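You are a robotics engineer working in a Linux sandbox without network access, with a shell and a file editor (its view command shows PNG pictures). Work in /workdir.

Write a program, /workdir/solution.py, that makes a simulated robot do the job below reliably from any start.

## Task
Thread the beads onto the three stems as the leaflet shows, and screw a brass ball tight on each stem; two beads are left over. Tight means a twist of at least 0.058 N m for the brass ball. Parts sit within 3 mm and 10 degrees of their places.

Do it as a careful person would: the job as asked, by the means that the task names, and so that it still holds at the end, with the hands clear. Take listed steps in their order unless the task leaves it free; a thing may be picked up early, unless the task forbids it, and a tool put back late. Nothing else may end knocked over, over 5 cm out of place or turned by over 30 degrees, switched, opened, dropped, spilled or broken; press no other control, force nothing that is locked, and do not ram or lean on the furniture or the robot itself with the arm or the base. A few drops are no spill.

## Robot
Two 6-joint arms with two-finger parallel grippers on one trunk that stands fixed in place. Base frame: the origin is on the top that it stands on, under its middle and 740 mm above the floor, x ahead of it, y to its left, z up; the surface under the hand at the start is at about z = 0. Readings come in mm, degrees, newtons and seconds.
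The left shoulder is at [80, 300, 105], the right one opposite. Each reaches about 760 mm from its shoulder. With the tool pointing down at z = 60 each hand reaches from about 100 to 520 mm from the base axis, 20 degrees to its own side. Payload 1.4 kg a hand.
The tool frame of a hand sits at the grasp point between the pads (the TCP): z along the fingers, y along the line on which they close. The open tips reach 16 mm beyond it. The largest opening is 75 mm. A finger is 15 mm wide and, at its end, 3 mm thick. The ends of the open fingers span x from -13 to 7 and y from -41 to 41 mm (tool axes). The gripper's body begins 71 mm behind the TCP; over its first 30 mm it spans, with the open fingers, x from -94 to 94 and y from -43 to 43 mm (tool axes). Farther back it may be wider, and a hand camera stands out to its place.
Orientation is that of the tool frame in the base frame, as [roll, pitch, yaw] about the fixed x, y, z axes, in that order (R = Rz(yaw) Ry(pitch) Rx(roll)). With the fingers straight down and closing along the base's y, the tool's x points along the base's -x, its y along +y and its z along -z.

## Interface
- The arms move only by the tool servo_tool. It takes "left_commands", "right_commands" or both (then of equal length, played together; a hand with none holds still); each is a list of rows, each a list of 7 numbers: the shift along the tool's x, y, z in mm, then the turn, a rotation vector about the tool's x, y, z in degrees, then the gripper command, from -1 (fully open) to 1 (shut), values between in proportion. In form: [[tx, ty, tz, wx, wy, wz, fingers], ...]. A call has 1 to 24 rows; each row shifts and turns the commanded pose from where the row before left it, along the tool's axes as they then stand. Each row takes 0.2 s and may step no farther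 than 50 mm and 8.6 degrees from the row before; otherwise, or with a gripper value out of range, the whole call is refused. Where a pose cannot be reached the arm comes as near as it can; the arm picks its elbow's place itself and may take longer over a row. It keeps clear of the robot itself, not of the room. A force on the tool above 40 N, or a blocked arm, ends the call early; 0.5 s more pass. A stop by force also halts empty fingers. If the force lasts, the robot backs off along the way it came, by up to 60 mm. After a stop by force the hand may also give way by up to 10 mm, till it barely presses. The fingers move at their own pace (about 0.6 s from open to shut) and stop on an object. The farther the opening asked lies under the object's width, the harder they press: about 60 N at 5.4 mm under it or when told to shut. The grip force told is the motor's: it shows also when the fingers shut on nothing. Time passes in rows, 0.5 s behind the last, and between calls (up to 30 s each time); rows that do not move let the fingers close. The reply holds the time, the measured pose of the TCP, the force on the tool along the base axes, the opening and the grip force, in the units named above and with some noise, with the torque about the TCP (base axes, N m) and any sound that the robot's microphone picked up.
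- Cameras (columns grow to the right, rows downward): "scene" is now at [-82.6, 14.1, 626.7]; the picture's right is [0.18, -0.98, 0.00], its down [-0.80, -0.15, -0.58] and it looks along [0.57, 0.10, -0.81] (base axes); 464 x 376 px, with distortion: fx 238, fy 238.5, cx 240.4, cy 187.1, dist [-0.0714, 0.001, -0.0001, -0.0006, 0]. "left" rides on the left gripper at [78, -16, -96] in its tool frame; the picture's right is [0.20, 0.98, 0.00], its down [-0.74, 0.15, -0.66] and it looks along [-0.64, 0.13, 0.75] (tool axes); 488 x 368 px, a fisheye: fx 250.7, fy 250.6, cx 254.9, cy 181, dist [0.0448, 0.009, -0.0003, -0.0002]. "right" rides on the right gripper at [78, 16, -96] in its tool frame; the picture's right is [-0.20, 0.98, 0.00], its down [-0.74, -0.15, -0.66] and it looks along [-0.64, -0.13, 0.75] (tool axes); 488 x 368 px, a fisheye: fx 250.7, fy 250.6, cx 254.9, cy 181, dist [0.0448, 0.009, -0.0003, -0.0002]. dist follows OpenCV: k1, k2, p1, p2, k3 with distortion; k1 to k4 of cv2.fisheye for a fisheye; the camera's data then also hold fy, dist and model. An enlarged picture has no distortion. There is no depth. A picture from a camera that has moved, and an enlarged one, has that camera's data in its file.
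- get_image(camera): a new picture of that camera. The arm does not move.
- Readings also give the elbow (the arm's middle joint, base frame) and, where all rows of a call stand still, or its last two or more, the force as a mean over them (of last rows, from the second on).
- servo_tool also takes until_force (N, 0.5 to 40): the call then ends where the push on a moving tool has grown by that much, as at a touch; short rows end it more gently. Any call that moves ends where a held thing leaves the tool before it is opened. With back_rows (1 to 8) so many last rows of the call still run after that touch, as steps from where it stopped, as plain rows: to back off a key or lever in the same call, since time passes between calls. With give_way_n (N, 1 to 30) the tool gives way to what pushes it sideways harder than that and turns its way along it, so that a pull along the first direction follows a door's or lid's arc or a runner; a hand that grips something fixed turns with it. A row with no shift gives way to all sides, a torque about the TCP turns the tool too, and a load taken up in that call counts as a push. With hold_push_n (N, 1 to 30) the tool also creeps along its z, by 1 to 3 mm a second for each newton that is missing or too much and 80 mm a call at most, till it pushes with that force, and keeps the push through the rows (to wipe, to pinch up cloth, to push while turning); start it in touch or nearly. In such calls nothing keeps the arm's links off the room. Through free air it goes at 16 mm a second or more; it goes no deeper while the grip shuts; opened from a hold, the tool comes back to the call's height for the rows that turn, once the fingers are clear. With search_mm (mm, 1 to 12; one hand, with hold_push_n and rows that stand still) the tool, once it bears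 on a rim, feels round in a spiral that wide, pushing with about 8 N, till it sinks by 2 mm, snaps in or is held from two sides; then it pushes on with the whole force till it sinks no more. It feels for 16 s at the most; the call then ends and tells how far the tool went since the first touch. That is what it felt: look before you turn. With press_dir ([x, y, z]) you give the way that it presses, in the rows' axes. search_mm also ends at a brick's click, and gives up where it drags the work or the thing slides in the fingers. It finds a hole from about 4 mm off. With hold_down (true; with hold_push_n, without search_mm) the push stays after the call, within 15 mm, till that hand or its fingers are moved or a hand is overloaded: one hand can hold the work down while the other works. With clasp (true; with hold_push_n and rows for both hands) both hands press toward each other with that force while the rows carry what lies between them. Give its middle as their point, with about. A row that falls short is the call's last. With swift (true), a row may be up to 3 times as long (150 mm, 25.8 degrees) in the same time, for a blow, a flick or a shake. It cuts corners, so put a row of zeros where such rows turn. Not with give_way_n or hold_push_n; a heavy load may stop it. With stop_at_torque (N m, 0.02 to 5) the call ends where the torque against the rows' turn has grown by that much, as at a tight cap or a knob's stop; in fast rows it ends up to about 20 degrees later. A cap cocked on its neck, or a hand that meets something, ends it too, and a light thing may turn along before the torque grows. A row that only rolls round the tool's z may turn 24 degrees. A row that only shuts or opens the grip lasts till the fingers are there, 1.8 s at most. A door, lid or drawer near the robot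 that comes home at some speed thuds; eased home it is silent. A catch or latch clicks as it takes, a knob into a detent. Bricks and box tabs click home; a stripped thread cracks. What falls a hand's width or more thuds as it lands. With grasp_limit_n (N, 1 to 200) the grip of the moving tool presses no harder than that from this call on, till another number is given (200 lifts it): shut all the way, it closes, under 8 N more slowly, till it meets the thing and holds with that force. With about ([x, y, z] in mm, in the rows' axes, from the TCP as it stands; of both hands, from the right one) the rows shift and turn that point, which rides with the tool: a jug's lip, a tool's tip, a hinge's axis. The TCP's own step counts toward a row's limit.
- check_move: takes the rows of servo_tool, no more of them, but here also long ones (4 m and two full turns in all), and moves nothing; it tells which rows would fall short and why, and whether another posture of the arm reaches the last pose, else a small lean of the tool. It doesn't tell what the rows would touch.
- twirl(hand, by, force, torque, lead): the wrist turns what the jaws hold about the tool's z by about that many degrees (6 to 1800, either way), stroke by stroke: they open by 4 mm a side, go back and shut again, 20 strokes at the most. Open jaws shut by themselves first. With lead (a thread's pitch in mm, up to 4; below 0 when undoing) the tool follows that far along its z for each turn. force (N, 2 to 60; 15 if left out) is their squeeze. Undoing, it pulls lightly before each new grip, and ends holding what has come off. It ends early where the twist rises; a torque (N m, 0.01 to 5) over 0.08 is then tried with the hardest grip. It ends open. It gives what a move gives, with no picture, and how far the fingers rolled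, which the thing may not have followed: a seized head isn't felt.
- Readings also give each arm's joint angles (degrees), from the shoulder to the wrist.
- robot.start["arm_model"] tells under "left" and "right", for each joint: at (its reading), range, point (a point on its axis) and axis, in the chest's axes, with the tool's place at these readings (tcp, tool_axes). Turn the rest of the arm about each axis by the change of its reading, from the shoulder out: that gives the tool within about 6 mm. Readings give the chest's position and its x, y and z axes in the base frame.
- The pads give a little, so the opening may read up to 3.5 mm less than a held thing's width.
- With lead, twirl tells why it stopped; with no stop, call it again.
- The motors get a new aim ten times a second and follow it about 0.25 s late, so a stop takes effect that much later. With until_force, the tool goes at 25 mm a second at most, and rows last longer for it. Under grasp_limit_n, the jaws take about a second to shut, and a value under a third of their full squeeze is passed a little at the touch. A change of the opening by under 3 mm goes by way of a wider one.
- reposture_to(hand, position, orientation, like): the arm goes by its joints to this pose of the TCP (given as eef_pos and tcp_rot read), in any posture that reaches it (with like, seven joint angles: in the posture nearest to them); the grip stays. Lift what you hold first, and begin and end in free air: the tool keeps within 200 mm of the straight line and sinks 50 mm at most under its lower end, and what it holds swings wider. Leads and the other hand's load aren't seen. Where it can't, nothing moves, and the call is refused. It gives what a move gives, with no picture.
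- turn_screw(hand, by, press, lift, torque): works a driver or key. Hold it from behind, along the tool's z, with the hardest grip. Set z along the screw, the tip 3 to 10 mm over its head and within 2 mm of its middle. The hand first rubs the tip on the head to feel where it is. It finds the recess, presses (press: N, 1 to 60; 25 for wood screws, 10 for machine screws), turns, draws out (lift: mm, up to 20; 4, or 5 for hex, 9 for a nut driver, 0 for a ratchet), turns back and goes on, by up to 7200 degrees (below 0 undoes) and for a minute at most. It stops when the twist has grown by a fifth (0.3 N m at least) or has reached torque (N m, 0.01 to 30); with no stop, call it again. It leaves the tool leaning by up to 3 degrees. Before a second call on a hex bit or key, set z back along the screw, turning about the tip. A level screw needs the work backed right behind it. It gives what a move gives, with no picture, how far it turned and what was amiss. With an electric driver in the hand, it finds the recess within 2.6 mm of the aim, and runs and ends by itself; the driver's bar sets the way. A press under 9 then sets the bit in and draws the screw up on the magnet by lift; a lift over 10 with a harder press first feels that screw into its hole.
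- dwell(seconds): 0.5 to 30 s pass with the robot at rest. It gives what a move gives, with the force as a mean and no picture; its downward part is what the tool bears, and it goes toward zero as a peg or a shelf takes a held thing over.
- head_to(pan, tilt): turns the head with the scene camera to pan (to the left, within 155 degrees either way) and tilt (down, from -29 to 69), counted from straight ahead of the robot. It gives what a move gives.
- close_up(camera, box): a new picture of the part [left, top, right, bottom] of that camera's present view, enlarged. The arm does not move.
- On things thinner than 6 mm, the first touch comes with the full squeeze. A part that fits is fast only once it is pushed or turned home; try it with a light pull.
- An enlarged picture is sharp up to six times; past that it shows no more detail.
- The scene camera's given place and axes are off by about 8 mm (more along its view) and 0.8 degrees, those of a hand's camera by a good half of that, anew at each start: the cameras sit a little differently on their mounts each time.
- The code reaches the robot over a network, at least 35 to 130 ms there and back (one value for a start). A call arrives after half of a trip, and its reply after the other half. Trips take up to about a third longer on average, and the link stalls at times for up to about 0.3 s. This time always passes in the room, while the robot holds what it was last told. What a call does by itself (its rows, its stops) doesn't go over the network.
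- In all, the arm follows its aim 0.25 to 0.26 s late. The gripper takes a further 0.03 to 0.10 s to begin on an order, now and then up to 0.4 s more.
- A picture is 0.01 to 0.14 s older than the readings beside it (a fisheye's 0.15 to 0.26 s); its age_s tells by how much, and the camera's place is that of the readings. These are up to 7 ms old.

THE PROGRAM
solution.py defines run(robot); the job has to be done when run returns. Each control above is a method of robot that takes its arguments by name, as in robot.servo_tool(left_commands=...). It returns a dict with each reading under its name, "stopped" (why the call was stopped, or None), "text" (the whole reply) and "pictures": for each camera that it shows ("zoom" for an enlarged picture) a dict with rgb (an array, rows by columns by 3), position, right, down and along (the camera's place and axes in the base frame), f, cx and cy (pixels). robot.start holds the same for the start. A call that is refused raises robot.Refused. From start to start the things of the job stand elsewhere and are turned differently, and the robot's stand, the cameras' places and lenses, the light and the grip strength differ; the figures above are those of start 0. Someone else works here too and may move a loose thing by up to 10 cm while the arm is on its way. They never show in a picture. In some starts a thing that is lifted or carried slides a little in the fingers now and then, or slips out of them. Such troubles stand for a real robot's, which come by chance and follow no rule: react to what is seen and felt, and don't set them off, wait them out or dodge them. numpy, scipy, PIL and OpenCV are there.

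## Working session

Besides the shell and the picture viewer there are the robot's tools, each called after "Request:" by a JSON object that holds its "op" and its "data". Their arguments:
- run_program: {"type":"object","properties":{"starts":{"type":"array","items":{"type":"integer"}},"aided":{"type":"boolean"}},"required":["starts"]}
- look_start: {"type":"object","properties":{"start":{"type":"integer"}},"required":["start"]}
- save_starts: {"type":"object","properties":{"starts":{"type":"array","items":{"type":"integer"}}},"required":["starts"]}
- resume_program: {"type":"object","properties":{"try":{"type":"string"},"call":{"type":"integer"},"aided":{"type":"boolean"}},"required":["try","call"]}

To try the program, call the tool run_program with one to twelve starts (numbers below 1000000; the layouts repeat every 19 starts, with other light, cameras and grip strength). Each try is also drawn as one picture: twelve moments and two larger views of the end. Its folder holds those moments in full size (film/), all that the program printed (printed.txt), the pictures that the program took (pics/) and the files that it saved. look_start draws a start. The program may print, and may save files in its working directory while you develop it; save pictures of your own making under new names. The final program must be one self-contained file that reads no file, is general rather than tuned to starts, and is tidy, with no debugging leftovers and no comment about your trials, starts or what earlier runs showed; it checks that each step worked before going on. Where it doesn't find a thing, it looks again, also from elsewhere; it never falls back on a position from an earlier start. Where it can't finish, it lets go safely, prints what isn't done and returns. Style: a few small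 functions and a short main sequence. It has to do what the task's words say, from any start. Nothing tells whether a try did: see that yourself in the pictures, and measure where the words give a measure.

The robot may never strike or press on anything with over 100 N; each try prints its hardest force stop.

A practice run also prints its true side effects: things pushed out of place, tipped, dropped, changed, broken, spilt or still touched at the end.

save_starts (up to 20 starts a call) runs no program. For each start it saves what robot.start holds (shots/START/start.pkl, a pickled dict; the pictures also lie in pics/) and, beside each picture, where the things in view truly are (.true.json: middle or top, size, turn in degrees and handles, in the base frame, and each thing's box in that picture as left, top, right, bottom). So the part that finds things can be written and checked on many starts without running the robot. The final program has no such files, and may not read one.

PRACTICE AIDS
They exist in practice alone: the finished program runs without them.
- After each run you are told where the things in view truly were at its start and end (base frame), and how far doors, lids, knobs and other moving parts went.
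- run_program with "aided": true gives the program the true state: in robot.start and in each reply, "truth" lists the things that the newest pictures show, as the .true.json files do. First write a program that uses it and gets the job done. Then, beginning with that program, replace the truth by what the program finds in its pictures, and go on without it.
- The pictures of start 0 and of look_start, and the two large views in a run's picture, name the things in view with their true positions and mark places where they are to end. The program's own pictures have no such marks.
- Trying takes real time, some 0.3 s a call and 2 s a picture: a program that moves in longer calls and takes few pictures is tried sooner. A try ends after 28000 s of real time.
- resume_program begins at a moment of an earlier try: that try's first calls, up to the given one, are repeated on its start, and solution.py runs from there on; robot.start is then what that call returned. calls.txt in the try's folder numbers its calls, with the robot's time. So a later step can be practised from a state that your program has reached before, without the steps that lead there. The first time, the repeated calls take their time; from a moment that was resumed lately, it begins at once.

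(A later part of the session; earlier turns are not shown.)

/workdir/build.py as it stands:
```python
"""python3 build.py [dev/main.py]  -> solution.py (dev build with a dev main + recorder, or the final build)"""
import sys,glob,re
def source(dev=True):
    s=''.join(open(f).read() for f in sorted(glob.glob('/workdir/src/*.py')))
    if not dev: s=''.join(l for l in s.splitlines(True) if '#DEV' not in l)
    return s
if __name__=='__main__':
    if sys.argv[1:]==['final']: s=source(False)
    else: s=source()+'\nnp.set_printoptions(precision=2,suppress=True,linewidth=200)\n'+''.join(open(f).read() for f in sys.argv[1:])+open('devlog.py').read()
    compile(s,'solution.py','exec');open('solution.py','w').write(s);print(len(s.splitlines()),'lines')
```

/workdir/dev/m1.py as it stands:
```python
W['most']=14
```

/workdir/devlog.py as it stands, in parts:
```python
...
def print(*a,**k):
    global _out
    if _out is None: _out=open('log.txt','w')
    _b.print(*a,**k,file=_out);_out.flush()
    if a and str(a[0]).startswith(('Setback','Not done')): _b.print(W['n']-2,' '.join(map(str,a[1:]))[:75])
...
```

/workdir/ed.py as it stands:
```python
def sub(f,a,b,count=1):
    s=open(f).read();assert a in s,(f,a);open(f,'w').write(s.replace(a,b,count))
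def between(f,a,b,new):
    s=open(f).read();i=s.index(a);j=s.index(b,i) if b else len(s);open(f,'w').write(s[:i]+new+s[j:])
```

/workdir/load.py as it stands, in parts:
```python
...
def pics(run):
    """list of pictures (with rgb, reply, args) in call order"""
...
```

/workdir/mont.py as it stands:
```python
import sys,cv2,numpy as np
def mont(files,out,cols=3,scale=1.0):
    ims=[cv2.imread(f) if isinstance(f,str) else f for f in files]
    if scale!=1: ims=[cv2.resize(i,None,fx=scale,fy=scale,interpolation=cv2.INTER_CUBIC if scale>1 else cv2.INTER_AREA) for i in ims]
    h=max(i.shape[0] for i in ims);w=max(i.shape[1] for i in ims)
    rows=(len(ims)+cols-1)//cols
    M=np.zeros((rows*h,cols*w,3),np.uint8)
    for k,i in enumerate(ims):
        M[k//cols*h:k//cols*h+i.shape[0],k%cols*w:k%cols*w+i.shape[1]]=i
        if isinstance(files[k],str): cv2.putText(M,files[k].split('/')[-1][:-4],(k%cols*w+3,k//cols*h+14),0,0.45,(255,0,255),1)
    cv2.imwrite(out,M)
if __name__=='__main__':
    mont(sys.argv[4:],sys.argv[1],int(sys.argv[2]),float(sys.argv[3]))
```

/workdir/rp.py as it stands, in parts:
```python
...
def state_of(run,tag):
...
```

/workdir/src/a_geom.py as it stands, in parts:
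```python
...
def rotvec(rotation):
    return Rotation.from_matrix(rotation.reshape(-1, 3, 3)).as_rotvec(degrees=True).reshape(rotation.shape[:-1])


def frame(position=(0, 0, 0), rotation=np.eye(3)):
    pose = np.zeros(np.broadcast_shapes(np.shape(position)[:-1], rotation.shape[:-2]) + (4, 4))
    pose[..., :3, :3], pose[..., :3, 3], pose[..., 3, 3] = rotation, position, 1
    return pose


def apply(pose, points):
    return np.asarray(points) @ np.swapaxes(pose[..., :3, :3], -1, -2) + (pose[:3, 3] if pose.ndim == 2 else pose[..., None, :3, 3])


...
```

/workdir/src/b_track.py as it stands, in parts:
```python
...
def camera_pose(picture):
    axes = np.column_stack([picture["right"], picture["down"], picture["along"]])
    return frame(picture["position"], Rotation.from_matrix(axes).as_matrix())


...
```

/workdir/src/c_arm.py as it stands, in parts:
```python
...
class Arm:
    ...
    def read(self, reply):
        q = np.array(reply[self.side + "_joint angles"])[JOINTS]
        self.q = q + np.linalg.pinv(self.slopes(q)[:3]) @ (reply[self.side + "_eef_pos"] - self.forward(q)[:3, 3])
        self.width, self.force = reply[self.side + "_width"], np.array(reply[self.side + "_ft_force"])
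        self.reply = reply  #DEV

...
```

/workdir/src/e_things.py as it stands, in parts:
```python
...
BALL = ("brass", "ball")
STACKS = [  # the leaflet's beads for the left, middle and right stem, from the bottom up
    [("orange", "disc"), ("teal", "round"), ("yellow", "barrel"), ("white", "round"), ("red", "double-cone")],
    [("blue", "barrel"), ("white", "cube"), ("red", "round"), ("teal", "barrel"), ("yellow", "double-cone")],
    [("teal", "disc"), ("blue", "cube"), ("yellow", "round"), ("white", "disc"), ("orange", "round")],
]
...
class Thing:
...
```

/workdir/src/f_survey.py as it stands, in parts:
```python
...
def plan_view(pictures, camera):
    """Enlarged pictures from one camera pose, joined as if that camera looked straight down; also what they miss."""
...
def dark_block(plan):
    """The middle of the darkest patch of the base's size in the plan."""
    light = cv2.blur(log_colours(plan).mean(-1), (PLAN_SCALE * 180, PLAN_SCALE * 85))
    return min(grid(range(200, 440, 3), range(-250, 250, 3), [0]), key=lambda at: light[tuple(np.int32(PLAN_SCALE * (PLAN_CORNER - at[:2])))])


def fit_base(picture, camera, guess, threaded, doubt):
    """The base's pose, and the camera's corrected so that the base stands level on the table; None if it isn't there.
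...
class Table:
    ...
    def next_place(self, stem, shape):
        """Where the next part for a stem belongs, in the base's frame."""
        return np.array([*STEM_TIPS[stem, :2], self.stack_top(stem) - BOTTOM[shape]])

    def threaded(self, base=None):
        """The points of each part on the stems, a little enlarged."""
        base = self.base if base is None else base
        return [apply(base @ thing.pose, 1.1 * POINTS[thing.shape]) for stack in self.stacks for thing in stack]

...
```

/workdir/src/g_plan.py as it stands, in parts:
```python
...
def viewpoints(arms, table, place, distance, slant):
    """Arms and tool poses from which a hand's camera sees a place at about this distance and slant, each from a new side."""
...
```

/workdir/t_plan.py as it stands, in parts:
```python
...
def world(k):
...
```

```bash
cd /workdir && export OMP_NUM_THREADS=1 OPENBLAS_NUM_THREADS=1 && cat rp.py ev_sur.py t_plan.py t_seq.py load.py; sed -n 1,60p ev.py
```

```text
"""replay helpers: L=looks_of(run); arm,table=world_of(run,L[i])"""
exec(open('data.py').read())
def looks_of(run):
    out=[]
    with open(run+'/looks.pkl','rb') as f:
        while True:
            try: out.append(pickle.load(f))
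            except Exception: return out
_P={}
def world_of(run,l):
    if run not in _P: _P[run]=(calls(run)[0][3],{p['n']:p for p in pics(run) if p['kind']=='zoom'})
    start,P=_P[run];pic=rgb(P[l['n']])
    class R:
        def close_up(**k): return {'pictures':{'zoom':pic}}
    for c,p in start['pictures'].items(): p['rgb']=np.zeros((376,464,3) if c=='scene' else (368,488,3),np.uint8)
    R.start=start;a=Arm(R,l['side']);a.q,a.errors,a.width=l['q'],l['errors'],l['width']
    t=Table();t.base,t.board=l['base'],l['board'];t.eye=frame([-80,0,626]);t.stacks=[[Thing(*x) for x in s] for s in l.get('stacks',[[],[],[]])];return a,t,pic
def state_of(run,tag):
    d=pickle.load(open(f'{run}/states/{tag}.pkl','rb'));start=calls(run)[0][3]
    for c,p in start['pictures'].items(): p['rgb']=np.zeros((376,464,3) if c=='scene' else (368,488,3),np.uint8)
    class R: pass
    R.start=start;arms=[Arm(R,s) for s in('left','right')];t=Table()
    for a,x in zip(arms,d['arms']):
        for k,v in x.items(): setattr(a,k,v if k!='held' else v and Thing(*v))
    for k,v in d['table'].items(): setattr(t,k,v)
    t.stacks=[[Thing(*x) for x in s] for s in d['stacks']];t.sightings=[[Thing(*x) for x in s] for s in d['sightings']]
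    return arms,t
exec(open('rp.py').read())
show=lambda *a:0
LAY=pickle.load(open('layouts.pkl','rb'))
_add=Table.add
def one(run):
    P=[p for p in pics(run) if p['cam']=='scene' and p['n']>0][:8];lens=rgb(P[0]);T=[rgb(p) for p in P[1:7]];eye=camera_pose(lens);t0=time.time()
    m=dark_block(plan_view(T,eye)[0]);base,eye=fit_base(rgb(P[7]),eye,frame(m),[],1)
    plan,missed=plan_view(T,eye);tb=Table();tb.base=tb.board=base;tb.leaflet=leaflet_foot(plan,base)
    class R: start=calls(run)[0][3]
    arms=[Arm(R,s) for s in('left','right')]
    for a in arms: a.read(P[0]['reply'])
    ALL=[];Table.add=lambda s,things:(_add(s,things),ALL.append(things))
    tb.note_things(plan,missed|cover(plan,[apply(inv(camera_pose(plan)),limb) for arm in arms for limb in arm.limbs()]))
    B=np.array([min((315,265),key=lambda x:abs(x-base[0,3])),min((55,5,-45,-95,-145),key=lambda y:abs(y-base[1,3])),0]);out=[];S=[];F=[]
    L=[t for t in LAY[int(run.split('start')[1])%19] if 'bead' in t['name'] or 'ball' in t['name']]
    at=lambda th:apply(inv(base),th.centre)+B
    for t in L:
        kind=tuple(t['name'].split()[:2]);mine=[x for x in tb.loose(kind) if norm((at(x)-t['centre'])[:2])<12]
        near=sorted(ALL,key=lambda s:norm((at(s[0])-t['centre'])[:2]))[0];d=norm((at(near[0])-t['centre'])[:2])
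        tilt=min(t['tilt'],180-t['tilt'])
        if mine: S.append(mine[0].score);e=angle(mine[0].pose[:3,2],UP);e=min(e,180-e)
        if not mine or abs(e-tilt)>20 or norm((at(mine[0])-t['centre'])[:2])>5: out.append(f"    {'MISS' if not mine else 'off'} {t['name']} {t['centre']} tilt {tilt}: d {d:.0f} {[(x.kind[0][:3]+x.shape[:4],round(x.score),round(angle(x.pose[:3,2],UP))) for x in near]}")
    F=[(s[0].kind[0][:3]+s[0].shape[:4],round(s[0].score),*at(s[0])[:2].astype(int).tolist()) for s in ALL if min(norm((at(s[0])-t['centre'])[:2]) for t in L)>12]
    print(run[5:],len(tb.sightings),len(L),'scores',np.sort(S)[[0,1,len(S)//2]].round(),round(time.time()-t0),'s; others',F,*['\n'+o for o in out],flush=True)
from multiprocessing import Pool
cv2.setNumThreads(1);Pool(2).map(one,sorted(sum([glob.glob('runs/'+p+'*') for p in sys.argv[1].split(',')],[])),1)
exec(open('data.py').read())
class R: start=pickle.load(open('shots/0/start.pkl','rb'))
arms=[Arm(R,s) for s in ('left','right')]
LAY=pickle.load(open('layouts.pkl','rb'))
def world(k):
    p=pickle.load(open(f'shots/{k}/start.pkl','rb'))['pictures']['scene'];pl,_=plan_view([p],camera_pose(p));m=dark_block(pl)
    B=np.array([min((315,265),key=lambda x:abs(x-m[0]-7)),min((55,5,-45,-95,-145),key=lambda y:abs(y-m[1])),0.])
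    tb=Table();tb.base=tb.board=frame(B);tb.leaflet=frame(B+[198,0,0]);rng=np.random.default_rng(k)
    for t in LAY[k]:
        if any(w in t['name'] for w in ('base','board','leaflet')): continue
        kind=tuple(t['name'].split()[:2]);yaw=t['yaw'] if t['tilt']%180==0 or kind[1]=='cube' else rng.uniform(0,360)
        if kind[1]=='disc' and t['tilt']%180: 
            d=np.subtract(t['centre'],B+[34,0,0]);yaw=(0 if d[0]>0 else 180) if abs(d[0])>127 else 90*np.sign(d[1])
        th=Thing(kind,frame(np.array(t['centre'])+3.5*UP*(kind==BALL),turn(yaw*UP)@turn(min(t['tilt'],180-t['tilt'])*Y)),99)
        if t['tilt']%180==0: th.settle(LEVELS)
        tb.sightings.append([th])
    return tb
def desc(T): return (round(np.degrees(np.arctan2(-T[0,1],T[1,1]))),round(np.degrees(np.arctan2(-T[2,0],-T[2,2]))))
def one(k):
    tb=world(k);out=[];t0=time.time()
    for stem,kind in [(s,x) for s in range(3) for x in STACKS[s]]+[(s,BALL) for s in (2,0,1)]:
        L=tb.loose(kind)
        if not L and kind==BALL: L=[Thing(BALL,frame([150,0,16.3]),99)];tb.sightings.append(L)
        if L:
            th=L[0]
            for it in range(4):
                w=next(plans(arms,tb,th,stem),None);tb.forget(th)
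                s=f"  {kind} {th.centre} tilt {angle(th.pose[:3,2],UP):.0f}"
                if not w: out.append(s+' NONE');break
                g=inv(w.tool)@th.pose;P,pc=over_stem(w.arm,tb,Thing(kind,g),stem);aside=pc.min()==np.inf
                if aside:
                    spot=free_spot(w.arm,tb)
                    for landing in ('on end','lying','anyhow'):
                        P,pc=on_spot(w.arm,tb,Thing(kind,g),spot,landing)
                        if pc.min()<np.inf: break
                P=P[pc.argmin()]
                if w.cost>13 or aside or it:
                    out.append(s+f" cost {w.cost:.1f} {w.arm.side} {desc(w.tool)} {apply(inv(w.tool),th.centre)} w{w.width:.0f} -> {desc(P)}"+(f" aside {(P@g)[:3,3]}" if aside else ''))
                if not aside: break
                th=Thing(kind,P@g,99)
                if abs(th.pose[2,2])>0.85: th.pose=frame(th.centre,swing(th.pose[:3,2]*np.sign(th.pose[2,2]),UP)@th.pose[:3,:3])
                th.settle(LEVELS);tb.sightings.append([th])
        tb.stacks[stem].append(Thing(kind,frame(tb.next_place(stem,kind[1]))))
    print(k,round(time.time()-t0),'\n'.join(out),flush=True)
if __name__=='__main__':
    from multiprocessing import Pool
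    cv2.setNumThreads(1);Pool(2).map(one,[int(a) for a in sys.argv[1:]] or range(19),1)
"""python3 t_seq.py run tag colour shape stem [n] : planned regrasp sequence from a saved state"""
exec(open('rp.py').read())
def desc(T): return (round(yaw_of(T)),round(lean_of(T)))
def sequence(arms,tb,th,stem,n=4):
    kind=th.kind
    for it in range(5):
        t0=time.time();W=list(itertools.islice(plans(arms,tb,th,stem),n));s=f"  {kind} {th.centre} tilt {angle(th.pose[:3,2],UP):.0f} az {np.degrees(np.arctan2(th.pose[1,2],th.pose[0,2])):.0f}"
        print(s,[(w.arm.side[0],round(w.cost,1),desc(w.tool),round(w.width),round(w.arm.reach(w.tool))) for w in W],round(time.time()-t0,1),'s')
        if not W: return
        w=W[0];tb.forget(th);h=Thing(kind,inv(w.tool)@th.pose);P,pc=over_stem(w.arm,tb,h,stem)
        if pc.min()<np.inf: return print('     -> stem',desc(P[pc.argmin()]))
        spot=free_spot(w.arm,tb)
        for m in ('on end','lying','anyhow'):
            P,pc=on_spot(w.arm,tb,h,spot,m)
            if pc.min()<np.inf: break
        P=P[pc.argmin()];print('     ->',m,spot,desc(P),round(angle((P@h.pose)[:3,2],UP)))
        th=Thing(kind,frame(apply(P,h.centre)) if m=='on end' else P@h.pose,99);tb.add([th])
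if __name__=='__main__':
    arms,t=state_of('runs/'+sys.argv[1],sys.argv[2]);sequence(arms,t,t.loose(tuple(sys.argv[3:5]))[0],int(sys.argv[5]),int((sys.argv[6:] or [4])[0]))
import pickle,glob,cv2,numpy as np,os
def calls(run):
    out=[]
    with open(run+'/calls.pkl','rb') as f:
        while True:
            try: out.append(pickle.load(f))
            except Exception: break
    return out
def pics(run):
    """list of pictures (with rgb, reply, args) in call order"""
    files={}
    C=calls(run);out=[]
    allf=sorted(glob.glob(run+'/kept/*.png'),key=lambda f:int(os.path.basename(f).split('_')[0]))
    later=[f for f in allf if not os.path.basename(f).startswith('000_')]
    k=0;last={}
    for n,name,a,r in C:
        last={**last,**r};r=last
        for c,p in r['pictures'].items():
            p=dict(p)
            if name=='start': f=f'{run}/kept/000_{c}.png'
            else: f=later[k];k+=1
            p.update(file=f,n=n,cam=a.get('camera',c),reply=r,args=a,kind=c);out.append(p)
    return out
def rgb(p):
    if 'rgb' not in p: p['rgb']=cv2.imread(p['file'])[...,::-1].copy()
    return p
"""python3 ev.py hand|look [runs glob] : replays the looks of earlier runs with the present source"""
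exec(open('rp.py').read())
show=lambda *a:0
SEEN=[None];SK=[None]
def CHECK(arm,th,*a): SEEN[0]=Thing(th.kind,th.pose.copy(),th.score)
def sketch(picture,camera,thing,*a): SK[0]=(picture,camera,Thing(thing.kind,thing.pose.copy(),thing.score))
def drawn(label):
    picture,camera,thing=SK[0];pose=inv(camera)@thing.pose;none=np.zeros(picture['rgb'].shape[:2],np.uint8);im=picture['rgb'][...,::-1].copy()
    for points in features(thing.shape,pose):
        for u in outline(picture,points,pose,none,8)[1]: cv2.circle(im,tuple(np.round(u*16).astype(int)),14,(0,255,0),-1,cv2.LINE_AA,4)
    c=project(picture,pose[:3,3]);h=int(19*picture['f']/pose[2,3]);im=cv2.getRectSubPix(im,(2*h,2*h),tuple(map(float,c)));im=cv2.resize(im,(250,250),interpolation=cv2.INTER_AREA)
    cv2.putText(im,label,(2,12),0,0.42,(255,0,255),1);return im
def fold(t): return min(t,180-t)
def errors(l,a,F,th):
    at=apply(F,th.centre);w=unit(at-a.camera()[:3,3]);tilt=fold(angle((F@th.pose)[:3,2],UP))
    if l['truth'] is None: return np.nan,np.nan,np.nan,tilt
    d=l['truth']-at;return d@w,norm(d-d@w*w),tilt-fold(l['full']['tilt']),tilt
def chain(job):
    run,Ls=job;out=[];held=None
    for l in Ls:
        a,t,pic=world_of(run,l);t0=time.time();tag=f"{run[5:8]}/{run[14:]}#{l['shown']}";margin=0
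        try:
            if l['what']=='hand':
                a.held=held or Thing(*l['prior']);look_in_hand(a);held=a.held
            else:
                things=look_at(a,t,Thing(*l['prior']))[0];margin=things[0].score-(things[1].score if len(things)>1 else 0)
        except Setback as e: pass
        th=SEEN[0];e=errors(l,a,a.tool() if l['what']=='hand' else np.eye(4),th)
        view=fold(angle((inv(SK[0][1])@th.pose)[:3,2],(inv(SK[0][1])@th.pose)[:3,3]))
        out.append(dict(tag=tag,kind=th.kind,want=l['kind'],score=th.score,margin=margin,depth=e[0],across=e[1],dtilt=e[2],tilt=e[3],view=view,time=time.time()-t0,pose=th.pose,im=drawn(f"{tag} s{th.score:.0f} t{e[3]:.0f} e{e[2]:.0f}")))
    return out
def jobs(what,pat):
    J=[]
    for run in sorted(sum([glob.glob('runs/'+p+'*') for p in pat.split(',')],[])):
        if not os.path.exists(run+'/looks.pkl'): continue
        last=None
        for l in looks_of(run):
            if l['what']==what:
                if what=='hand' and last is not None and last['what']=='hand' and last['kind']==l['kind']: J[-1][1].append(l)
                else: J.append((run,[l]))
            last=l
    return J
if __name__=='__main__':
    from multiprocessing import Pool
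    what=sys.argv[1];J=jobs(what,sys.argv[2] if len(sys.argv)>2 else '024,025')
    if len(sys.argv)>3: J=[j for j in J if eval(sys.argv[3],dict(l=j[1][0],n=len(j[1]),fold=fold,run=j[0]))]
    cv2.setNumThreads(1);R=sum(Pool(2).map(chain,J,4),[]);pickle.dump(R,open(f'ev_{what}.pkl','wb'))
    print(len(R),'looks; s each',np.mean([r['time'] for r in R]).round(2))
    for shape in SOLIDS:
        S=[r for r in R if r['kind'][1]==shape and np.isfinite(r['depth'])]
        if not S: continue
        g=lambda k:np.array([r[k] for r in S])
        print(f"{shape:12}{len(S):4} depth {np.median(g('depth')):.1f} sd {g('depth').std():.1f} tilt>4: {(abs(g('dtilt'))>4).sum()} >8: {(abs(g('dtilt'))>8).sum()} score",np.percentile(g('score'),[0,10,50,100]).round(),'other kind',sum(r['kind']!=r['want'] for r in S))
    bad=sorted([r for r in R if abs(r['dtilt'])>5 or r['kind']!=r['want'] or abs(r['depth'])>5],key=lambda r:-abs(np.nan_to_num(r['dtilt'])))
    if bad: mont([r['im'] for r in bad[:24]],'v/a.png',6)
    print(len(bad),'bad')
```

```bash
cd /workdir && export OMP_NUM_THREADS=1 OPENBLAS_NUM_THREADS=1 && cat data.py && (time python3 ev_sur.py 025) 2>&1 | cut -c1-260 | tail -40
```

```text
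from load import *
from mont import mont
import build,time,sys
exec(build.source());np.set_printoptions(precision=2,suppress=True,linewidth=200)
def looks():
    out=[]
    for run in sorted(glob.glob('runs/015*')):
        T=[eval(l) for l in open(run+'/log.txt') if l.startswith('{')]
        P=[p for p in pics(run) if p['kind']=='zoom' and p['cam']!='scene'][2:]
        out+=[(rgb(p),t) for p,t in zip(P,T)]
    return out
def tiles(run): return [rgb(p) for p in pics(run) if p['kind']=='zoom' and p['cam']=='scene']
025_start59 20 22 scores [17. 21. 38.] 14 s; others [] 
    MISS bead threading board [350.0, 5.0, 9.0] tilt 0: d 83 [('yelbarr', 33, 28), ('braball', 29, 0), ('yelroun', 19, 66), ('yeldoub', 11, 34)] 
    MISS bead ornament leaflet [633.0, -9.0, 133.0] tilt 0: d 151 [('braball', 26, 0), ('yelroun', 22, 60), ('yelbarr', 21, 32), ('yeldoub', 14, 62)]
025_start58 21 16 scores [30. 32. 46.] 16 s; others [('teadoub', 36, 255, 190), ('redbarr', 56, 255, -189), ('braball', 60, 486, 248), ('braball', 43, 387, 50), ('braball', 26, 478, 244), ('whicube', 16, 259, 561)] 
    MISS white cube bead [314.0, 367.0, 8.0] tilt 90: d 1 [('whicube', 15, 90), ('whiroun', 4, 90), ('whidisc', 2, 47)]
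025_start60 20 16 scores [37. 38. 57.] 15 s; others [('teadoub', 37, 255, 190), ('redbarr', 61, 255, -190), ('braball', 45, 439, 110), ('braball', 42, 379, -65)]
025_start61 20 16 scores [19. 33. 49.] 15 s; others [('teadoub', 44, 255, 140), ('redbarr', 54, 255, -240), ('braball', 34, 487, -6), ('braball', 43, 197, 144)]
025_start62 20 22 scores [17. 19. 42.] 16 s; others [] 
    MISS bead threading board [300.0, -45.0, 9.0] tilt 0: d 128 [('braball', 44, 0), ('yelbarr', 26, 0), ('yelroun', 11, 76), ('yeldoub', 6, 49)] 
    MISS bead ornament leaflet [562.0, -11.0, 133.0] tilt 0: d 146 [('braball', 44, 0), ('yelbarr', 26, 0), ('yelroun', 11, 76), ('yeldoub', 6, 49)]
025_start64 20 16 scores [ 7. 17. 41.] 17 s; others [('tearoun', 32, 256, 140), ('redbarr', 34, 255, -239), ('braball', 42, 376, 345), ('braball', 44, 419, 38), ('braball', 40, 372, 343)] 
    off teal disc bead [268.0, -293.0, 11.0] tilt 53: d 7 [('teadisc', 7, 59), ('teabarr', 0, 77), ('teadoub', -4, 59), ('tearoun', -4, 60)]
025_start66 19 16 scores [ 8. 28. 51.] 15 s; others [('teadoub', 52, 255, 89), ('redbarr', 45, 255, -289), ('braball', 41, 201, 199)]
025_start69 21 16 scores [10. 12. 29.] 17 s; others [('tearoun', 36, 255, 90), ('redbarr', 22, 255, -289), ('braball', 45, 486, -188), ('braball', 24, 203, 62), ('braball', 40, 470, -183)] 
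    off teal round bead [200.0, -137.0, 10.0] tilt 44: d 1 [('tearoun', 12, 76), ('teadoub', 5, 90), ('teadisc', -1, 90), ('teabarr', -7, 0)]
025_start71 21 16 scores [25. 30. 51.] 16 s; others [('teadoub', 65, 255, -10), ('redbarr', 50, 255, -390), ('braball', 56, 236, 190), ('braball', 38, 209, -12), ('whidisc', 13, 611, -396)]
025_start72 20 16 scores [11. 15. 31.] 17 s; others [('teadoub', 41, 205, 139), ('redbarr', 30, 205, -239), ('yelbarr', 28, 426, 86), ('yelbarr', 23, 179, -56)] 
    off orange round bead [353.0, 321.0, 9.0] tilt 0: d 1 [('oraroun', 11, 73), ('braball', 6, 180), ('oradisc', 2, 55)]
025_start73 20 16 scores [14. 26. 39.] 16 s; others [('tearoun', 51, 206, 90), ('redbarr', 29, 205, -289), ('braball', 26, 381, 108), ('yelbarr', 13, 329, -41)]
025_start75 20 16 scores [32. 37. 59.] 16 s; others [('teadoub', 58, 205, 139), ('redbarr', 49, 205, -240), ('braball', 44, 317, 311), ('braball', 41, 121, 53)]

real	1m38.811s
user	3m1.680s
sys	0m5.451s
```

```bash
cd /workdir && export OMP_NUM_THREADS=1 OPENBLAS_NUM_THREADS=1 && (time python3 ev.py look 027) 2>&1 | tail -14
```

```text
Traceback (most recent call last):
  File "/workdir/ev.py", line 47, in <module>
    cv2.setNumThreads(1);R=sum(Pool(2).map(chain,J,4),[]);pickle.dump(R,open(f'ev_{what}.pkl','wb'))
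                               ~~~~~~~~~~~^^^^^^^^^^^
IndexError: list index out of range

real	4m35.331s
user	8m48.285s
sys	0m8.082s
```

```bash
cd /workdir && export OMP_NUM_THREADS=1 OPENBLAS_NUM_THREADS=1 && python3 - <<'E'
from ed import *
sub('ev.py',"margin=things[0].score-(things[1].score if len(things)>1 else 0)","margin=things[0].score-(things[1].score if len(things)>1 else 0) if things else 0")
E
(time python3 ev.py look 027 "l['prior'][0][1]=='ball' and ('82' in run or '83' in run)") 2>&1 | tail -14; python3 - <<'E'
import pickle,sys
sys.path.insert(0,'/workdir')
from mont import mont
R=pickle.load(open('/workdir/ev_look.pkl','rb'))
for r in R: print(r['tag'],r['kind'],round(r['score']),round(r['margin']),round(r['tilt']),r['dtilt'])
mont([r['im'] for r in R],'/workdir/v/a.png',6)
E
```

```text
54 looks; s each 1.29
ball           4 depth 1.2 sd 1.2 tilt>4: 0 >8: 0 score [46. 48. 52. 56.] other kind 0
0 bad

real	0m37.024s
user	1m9.294s
sys	0m1.675s
027/82#129 ('brass', 'ball') 56 56 1 1.0289953731717882
027/82#140 ('brass', 'ball') 50 50 2 nan
027/82#153 ('brass', 'ball') 36 36 0 nan
027/82#154 ('brass', 'ball') 49 49 1 nan
027/82#163 ('brass', 'ball') 62 62 76 nan
027/82#164 ('brass', 'ball') -14 0 64 nan
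027/82#167 ('brass', 'ball') -19 0 0 nan
027/82#168 ('brass', 'ball') 61 61 76 nan
027/82#169 ('brass', 'ball') 7 0 87 nan
027/82#170 ('brass', 'ball') -14 0 88 nan
027/82#171 ('brass', 'ball') 12 0 17 nan
027/82#172 ('brass', 'ball') 60 60 76 nan
027/82#173 ('brass', 'ball') 52 52 76 nan
027/82#174 ('brass', 'ball') 73 73 76 nan
027/82#179 ('brass', 'ball') 64 64 76 nan
027/82#180 ('brass', 'ball') -15 0 70 nan
027/82#183 ('brass', 'ball') -7 0 0 nan
027/82#184 ('brass', 'ball') 63 63 76 nan
027/82#185 ('brass', 'ball') -16 0 1 nan
027/82#186 ('brass', 'ball') -16 0 1 nan
027/82#187 ('brass', 'ball') 3 0 38 nan
027/82#188 ('brass', 'ball') -13 0 83 nan
027/82#189 ('brass', 'ball') 15 0 17 nan
027/82#190 ('brass', 'ball') 56 56 76 nan
027/82#195 ('brass', 'ball') -14 0 0 nan
027/82#196 ('brass', 'ball') 63 63 76 nan
027/82#199 ('brass', 'ball') -19 0 0 nan
027/82#200 ('brass', 'ball') -16 0 0 nan
027/82#201 ('brass', 'ball') 10 0 3 nan
027/82#202 ('brass', 'ball') -14 0 83 nan
027/82#203 ('brass', 'ball') 11 0 19 nan
027/82#204 ('brass', 'ball') -16 0 57 nan
027/82#205 ('brass', 'ball') 58 58 75 nan
027/82#206 ('brass', 'ball') 69 69 75 nan
027/82#211 ('brass', 'ball') -18 0 0 nan
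027/82#214 ('brass', 'ball') -8 0 0 nan
027/82#215 ('brass', 'ball') 64 64 76 nan
027/82#216 ('brass', 'ball') -5 0 0 nan
027/82#217 ('brass', 'ball') -20 0 0 nan
027/82#218 ('brass', 'ball') -7 0 47 nan
027/82#219 ('brass', 'ball') -8 0 0 nan
027/82#220 ('brass', 'ball') 10 0 17 nan
027/82#221 ('brass', 'ball') 51 51 76 nan
027/82#222 ('brass', 'ball') 42 42 90 nan
027/82#227 ('brass', 'ball') -14 0 65 nan
027/82#230 ('brass', 'ball') 63 63 76 nan
027/82#231 ('brass', 'ball') -8 0 0 nan
027/82#232 ('teal', 'double-cone') 16 0 72 nan
027/82#233 ('brass', 'ball') -14 0 83 nan
027/83#133 ('brass', 'ball') 56 56 1 nan
027/83#139 ('brass', 'ball') 46 46 2 nan
027/83#150 ('brass', 'ball') 53 53 2 1.6777461269426432
027/83#165 ('brass', 'ball') 46 46 81 -0.8423158624645879
027/83#167 ('brass', 'ball') 51 51 2 1.6184934712818837
```

```bash
cd /workdir && export OMP_NUM_THREADS=1 OPENBLAS_NUM_THREADS=1 && cat > t_resur.py <<'E'
"""replays the surveys of a run with the present source"""
exec(open('rp.py').read())
show=lambda *a:0
run='runs/'+sys.argv[1]
P=[p for p in pics(run) if p['cam']=='scene' and p['n']>0]
S=sorted(((pickle.load(open(f,'rb'))['n'],os.path.basename(f)[:-4]) for f in glob.glob(run+'/states/*.pkl')))
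eye=None
for i in range(0,len(P),8):
    G=P[i:i+8];tag=[t for n,t in S if n<=G[0]['n']][-1];arms,tb=state_of(run,tag);lens=rgb(G[0]);T=[rgb(p) for p in G[1:7]]
    e=camera_pose(lens) if eye is None else eye
    m=dark_block(plan_view(T,e)[0]);f=fit_base(rgb(G[7]),e,frame(m,tb.base[:3,:3] if eye is None else base[:3,:3]),tb.threaded(frame()),eye is None)
    if not f: print(tag,'none',m);continue
    base,eye=f;print(tag,m,base[:3,3],rotvec(base[:3,:3]),eye[:3,3],sum(map(len,tb.stacks)))
E
python3 t_resur.py 027_start82; python3 t_resur.py 027_start78; python3 t_resur.py 027_start83
cat > t_view.py <<'E'
exec(open('t_plan.py').read().split("def one")[0])
for k in (2,5,6,10,14,17,18):
    tb=world(k);o=[]
    for stem,kind in [(s,x) for s in range(3) for x in STACKS[s]]+[(s,BALL) for s in (2,0,1)]:
        o.append(len(list(viewpoints(arms,tb,apply(tb.base,tb.next_place(stem,kind[1])),180,45))))
        tb.stacks[stem].append(Thing(kind,frame(tb.next_place(stem,kind[1]))))
    print(k,tb.base[:2,3],o,flush=True)
E
time python3 t_view.py
```

```text
-1_0 [308.  53.   0.] [317.88  55.79   0.  ] [0.   0.   0.17] [-79.11  -0.87 634.57] 0
19_0 [311.  56.   0.] [318.47  56.64   0.  ] [0.   0.   0.77] [-79.11  -0.88 634.57] 17
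19_1 [311.  56.   0.] [318.54  56.68   0.  ] [0.   0.   0.75] [-79.11  -0.88 634.57] 17
19_1 [314.  56.   0.] [318.65  56.67   0.  ] [0.   0.   0.74] [-79.11  -0.88 634.57] 17
19_2 [311.  56.   0.] [318.61  56.66   0.  ] [0.   0.   0.78] [-79.11  -0.88 634.57] 17
19_2 [311.  56.   0.] [318.61  56.66   0.  ] [0.   0.   0.77] [-79.1   -0.88 634.57] 17
19_3 [311.  56.   0.] [318.65  56.67   0.  ] [0.   0.   0.73] [-79.1   -0.88 634.57] 17
19_3 [311.  56.   0.] [318.64  56.71   0.  ] [0.   0.   0.74] [-79.1   -0.88 634.58] 17
19_4 [311.  56.   0.] [318.62  56.74   0.  ] [0.   0.   0.75] [-79.1   -0.88 634.58] 17
19_4 [311.  56.   0.] [318.61  56.74   0.  ] [0.   0.   0.75] [-79.1   -0.88 634.58] 17
19_5 [311.  56.   0.] [318.61  56.69   0.  ] [0.   0.   0.76] [-79.1   -0.88 634.58] 17
19_5 [311.  56.   0.] [318.61  56.75   0.  ] [0.   0.   0.75] [-79.09  -0.88 634.58] 17
20_0 [311.  56.   0.] [318.58  56.73   0.  ] [0.   0.   0.75] [-79.09  -0.88 634.58] 17
-1_0 [305.  20.   0.] [317.37  22.4    0.  ] [0.   0.   0.75] [-83.32   9.78 633.26] 0
6_1 [311.  20.   0.] [317.47  22.42   0.  ] [0.   0.   0.78] [-83.32   9.78 633.26] 6
11_1 [311.  20.   0.] [317.54  22.42   0.  ] [0.   0.   0.78] [-83.32   9.78 633.26] 11
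11_2 [311.  20.   0.] [317.53  22.41   0.  ] [0.   0.   0.78] [-83.32   9.78 633.26] 11
11_3 [311.  20.   0.] [317.53  22.41   0.  ] [0.   0.   0.78] [-83.32   9.77 633.26] 11
11_4 [311.  20.   0.] [317.53  22.41   0.  ] [0.   0.   0.78] [-83.31   9.77 633.26] 11
11_5 [311.  20.   0.] [317.53  22.41   0.  ] [0.   0.   0.78] [-83.31   9.77 633.26] 11
12_0 [311.  20.   0.] [317.53  22.41   0.  ] [0.   0.   0.78] [-83.31   9.77 633.26] 11
-1_0 [323.  11.   0.] [325.59  13.87   0.  ] [0.   0.   0.53] [-74.72  -0.24 622.47] 0
15_1 [320.  11.   0.] [325.96  13.82   0.  ] [0.   0.   0.57] [-74.72  -0.24 622.47] 15
2 [315.   5.] [4, 4, 4, 8, 7, 3, 4, 5, 7, 7, 3, 4, 6, 8, 7, 7, 7, 7]
5 [265. -45.] [4, 3, 3, 8, 9, 3, 3, 4, 8, 8, 3, 4, 7, 8, 7, 8, 7, 7]
6 [315.  55.] [4, 4, 4, 7, 7, 3, 4, 5, 7, 8, 3, 4, 7, 8, 7, 7, 7, 7]
10 [265. -45.] [4, 3, 3, 8, 9, 3, 3, 4, 8, 8, 3, 4, 7, 8, 7, 8, 7, 7]
14 [ 315. -145.] [4, 4, 4, 8, 8, 4, 4, 4, 7, 7, 3, 4, 7, 6, 5, 5, 7, 5]
17 [265. -45.] [4, 3, 3, 8, 9, 3, 3, 4, 8, 8, 3, 4, 7, 8, 7, 8, 7, 7]
18 [265.   5.] [3, 4, 3, 7, 7, 3, 3, 4, 9, 7, 2, 3, 8, 8, 8, 8, 7, 7]
real	0m18.599s
user	0m17.262s
sys	0m1.187s
```

```bash
cd /workdir && python3 build.py dev/state.py dev/m1.py && python3 -m pyflakes solution.py 2>&1 | head -20
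```

```text
1643 lines
python3.13: No module named pyflakes
```

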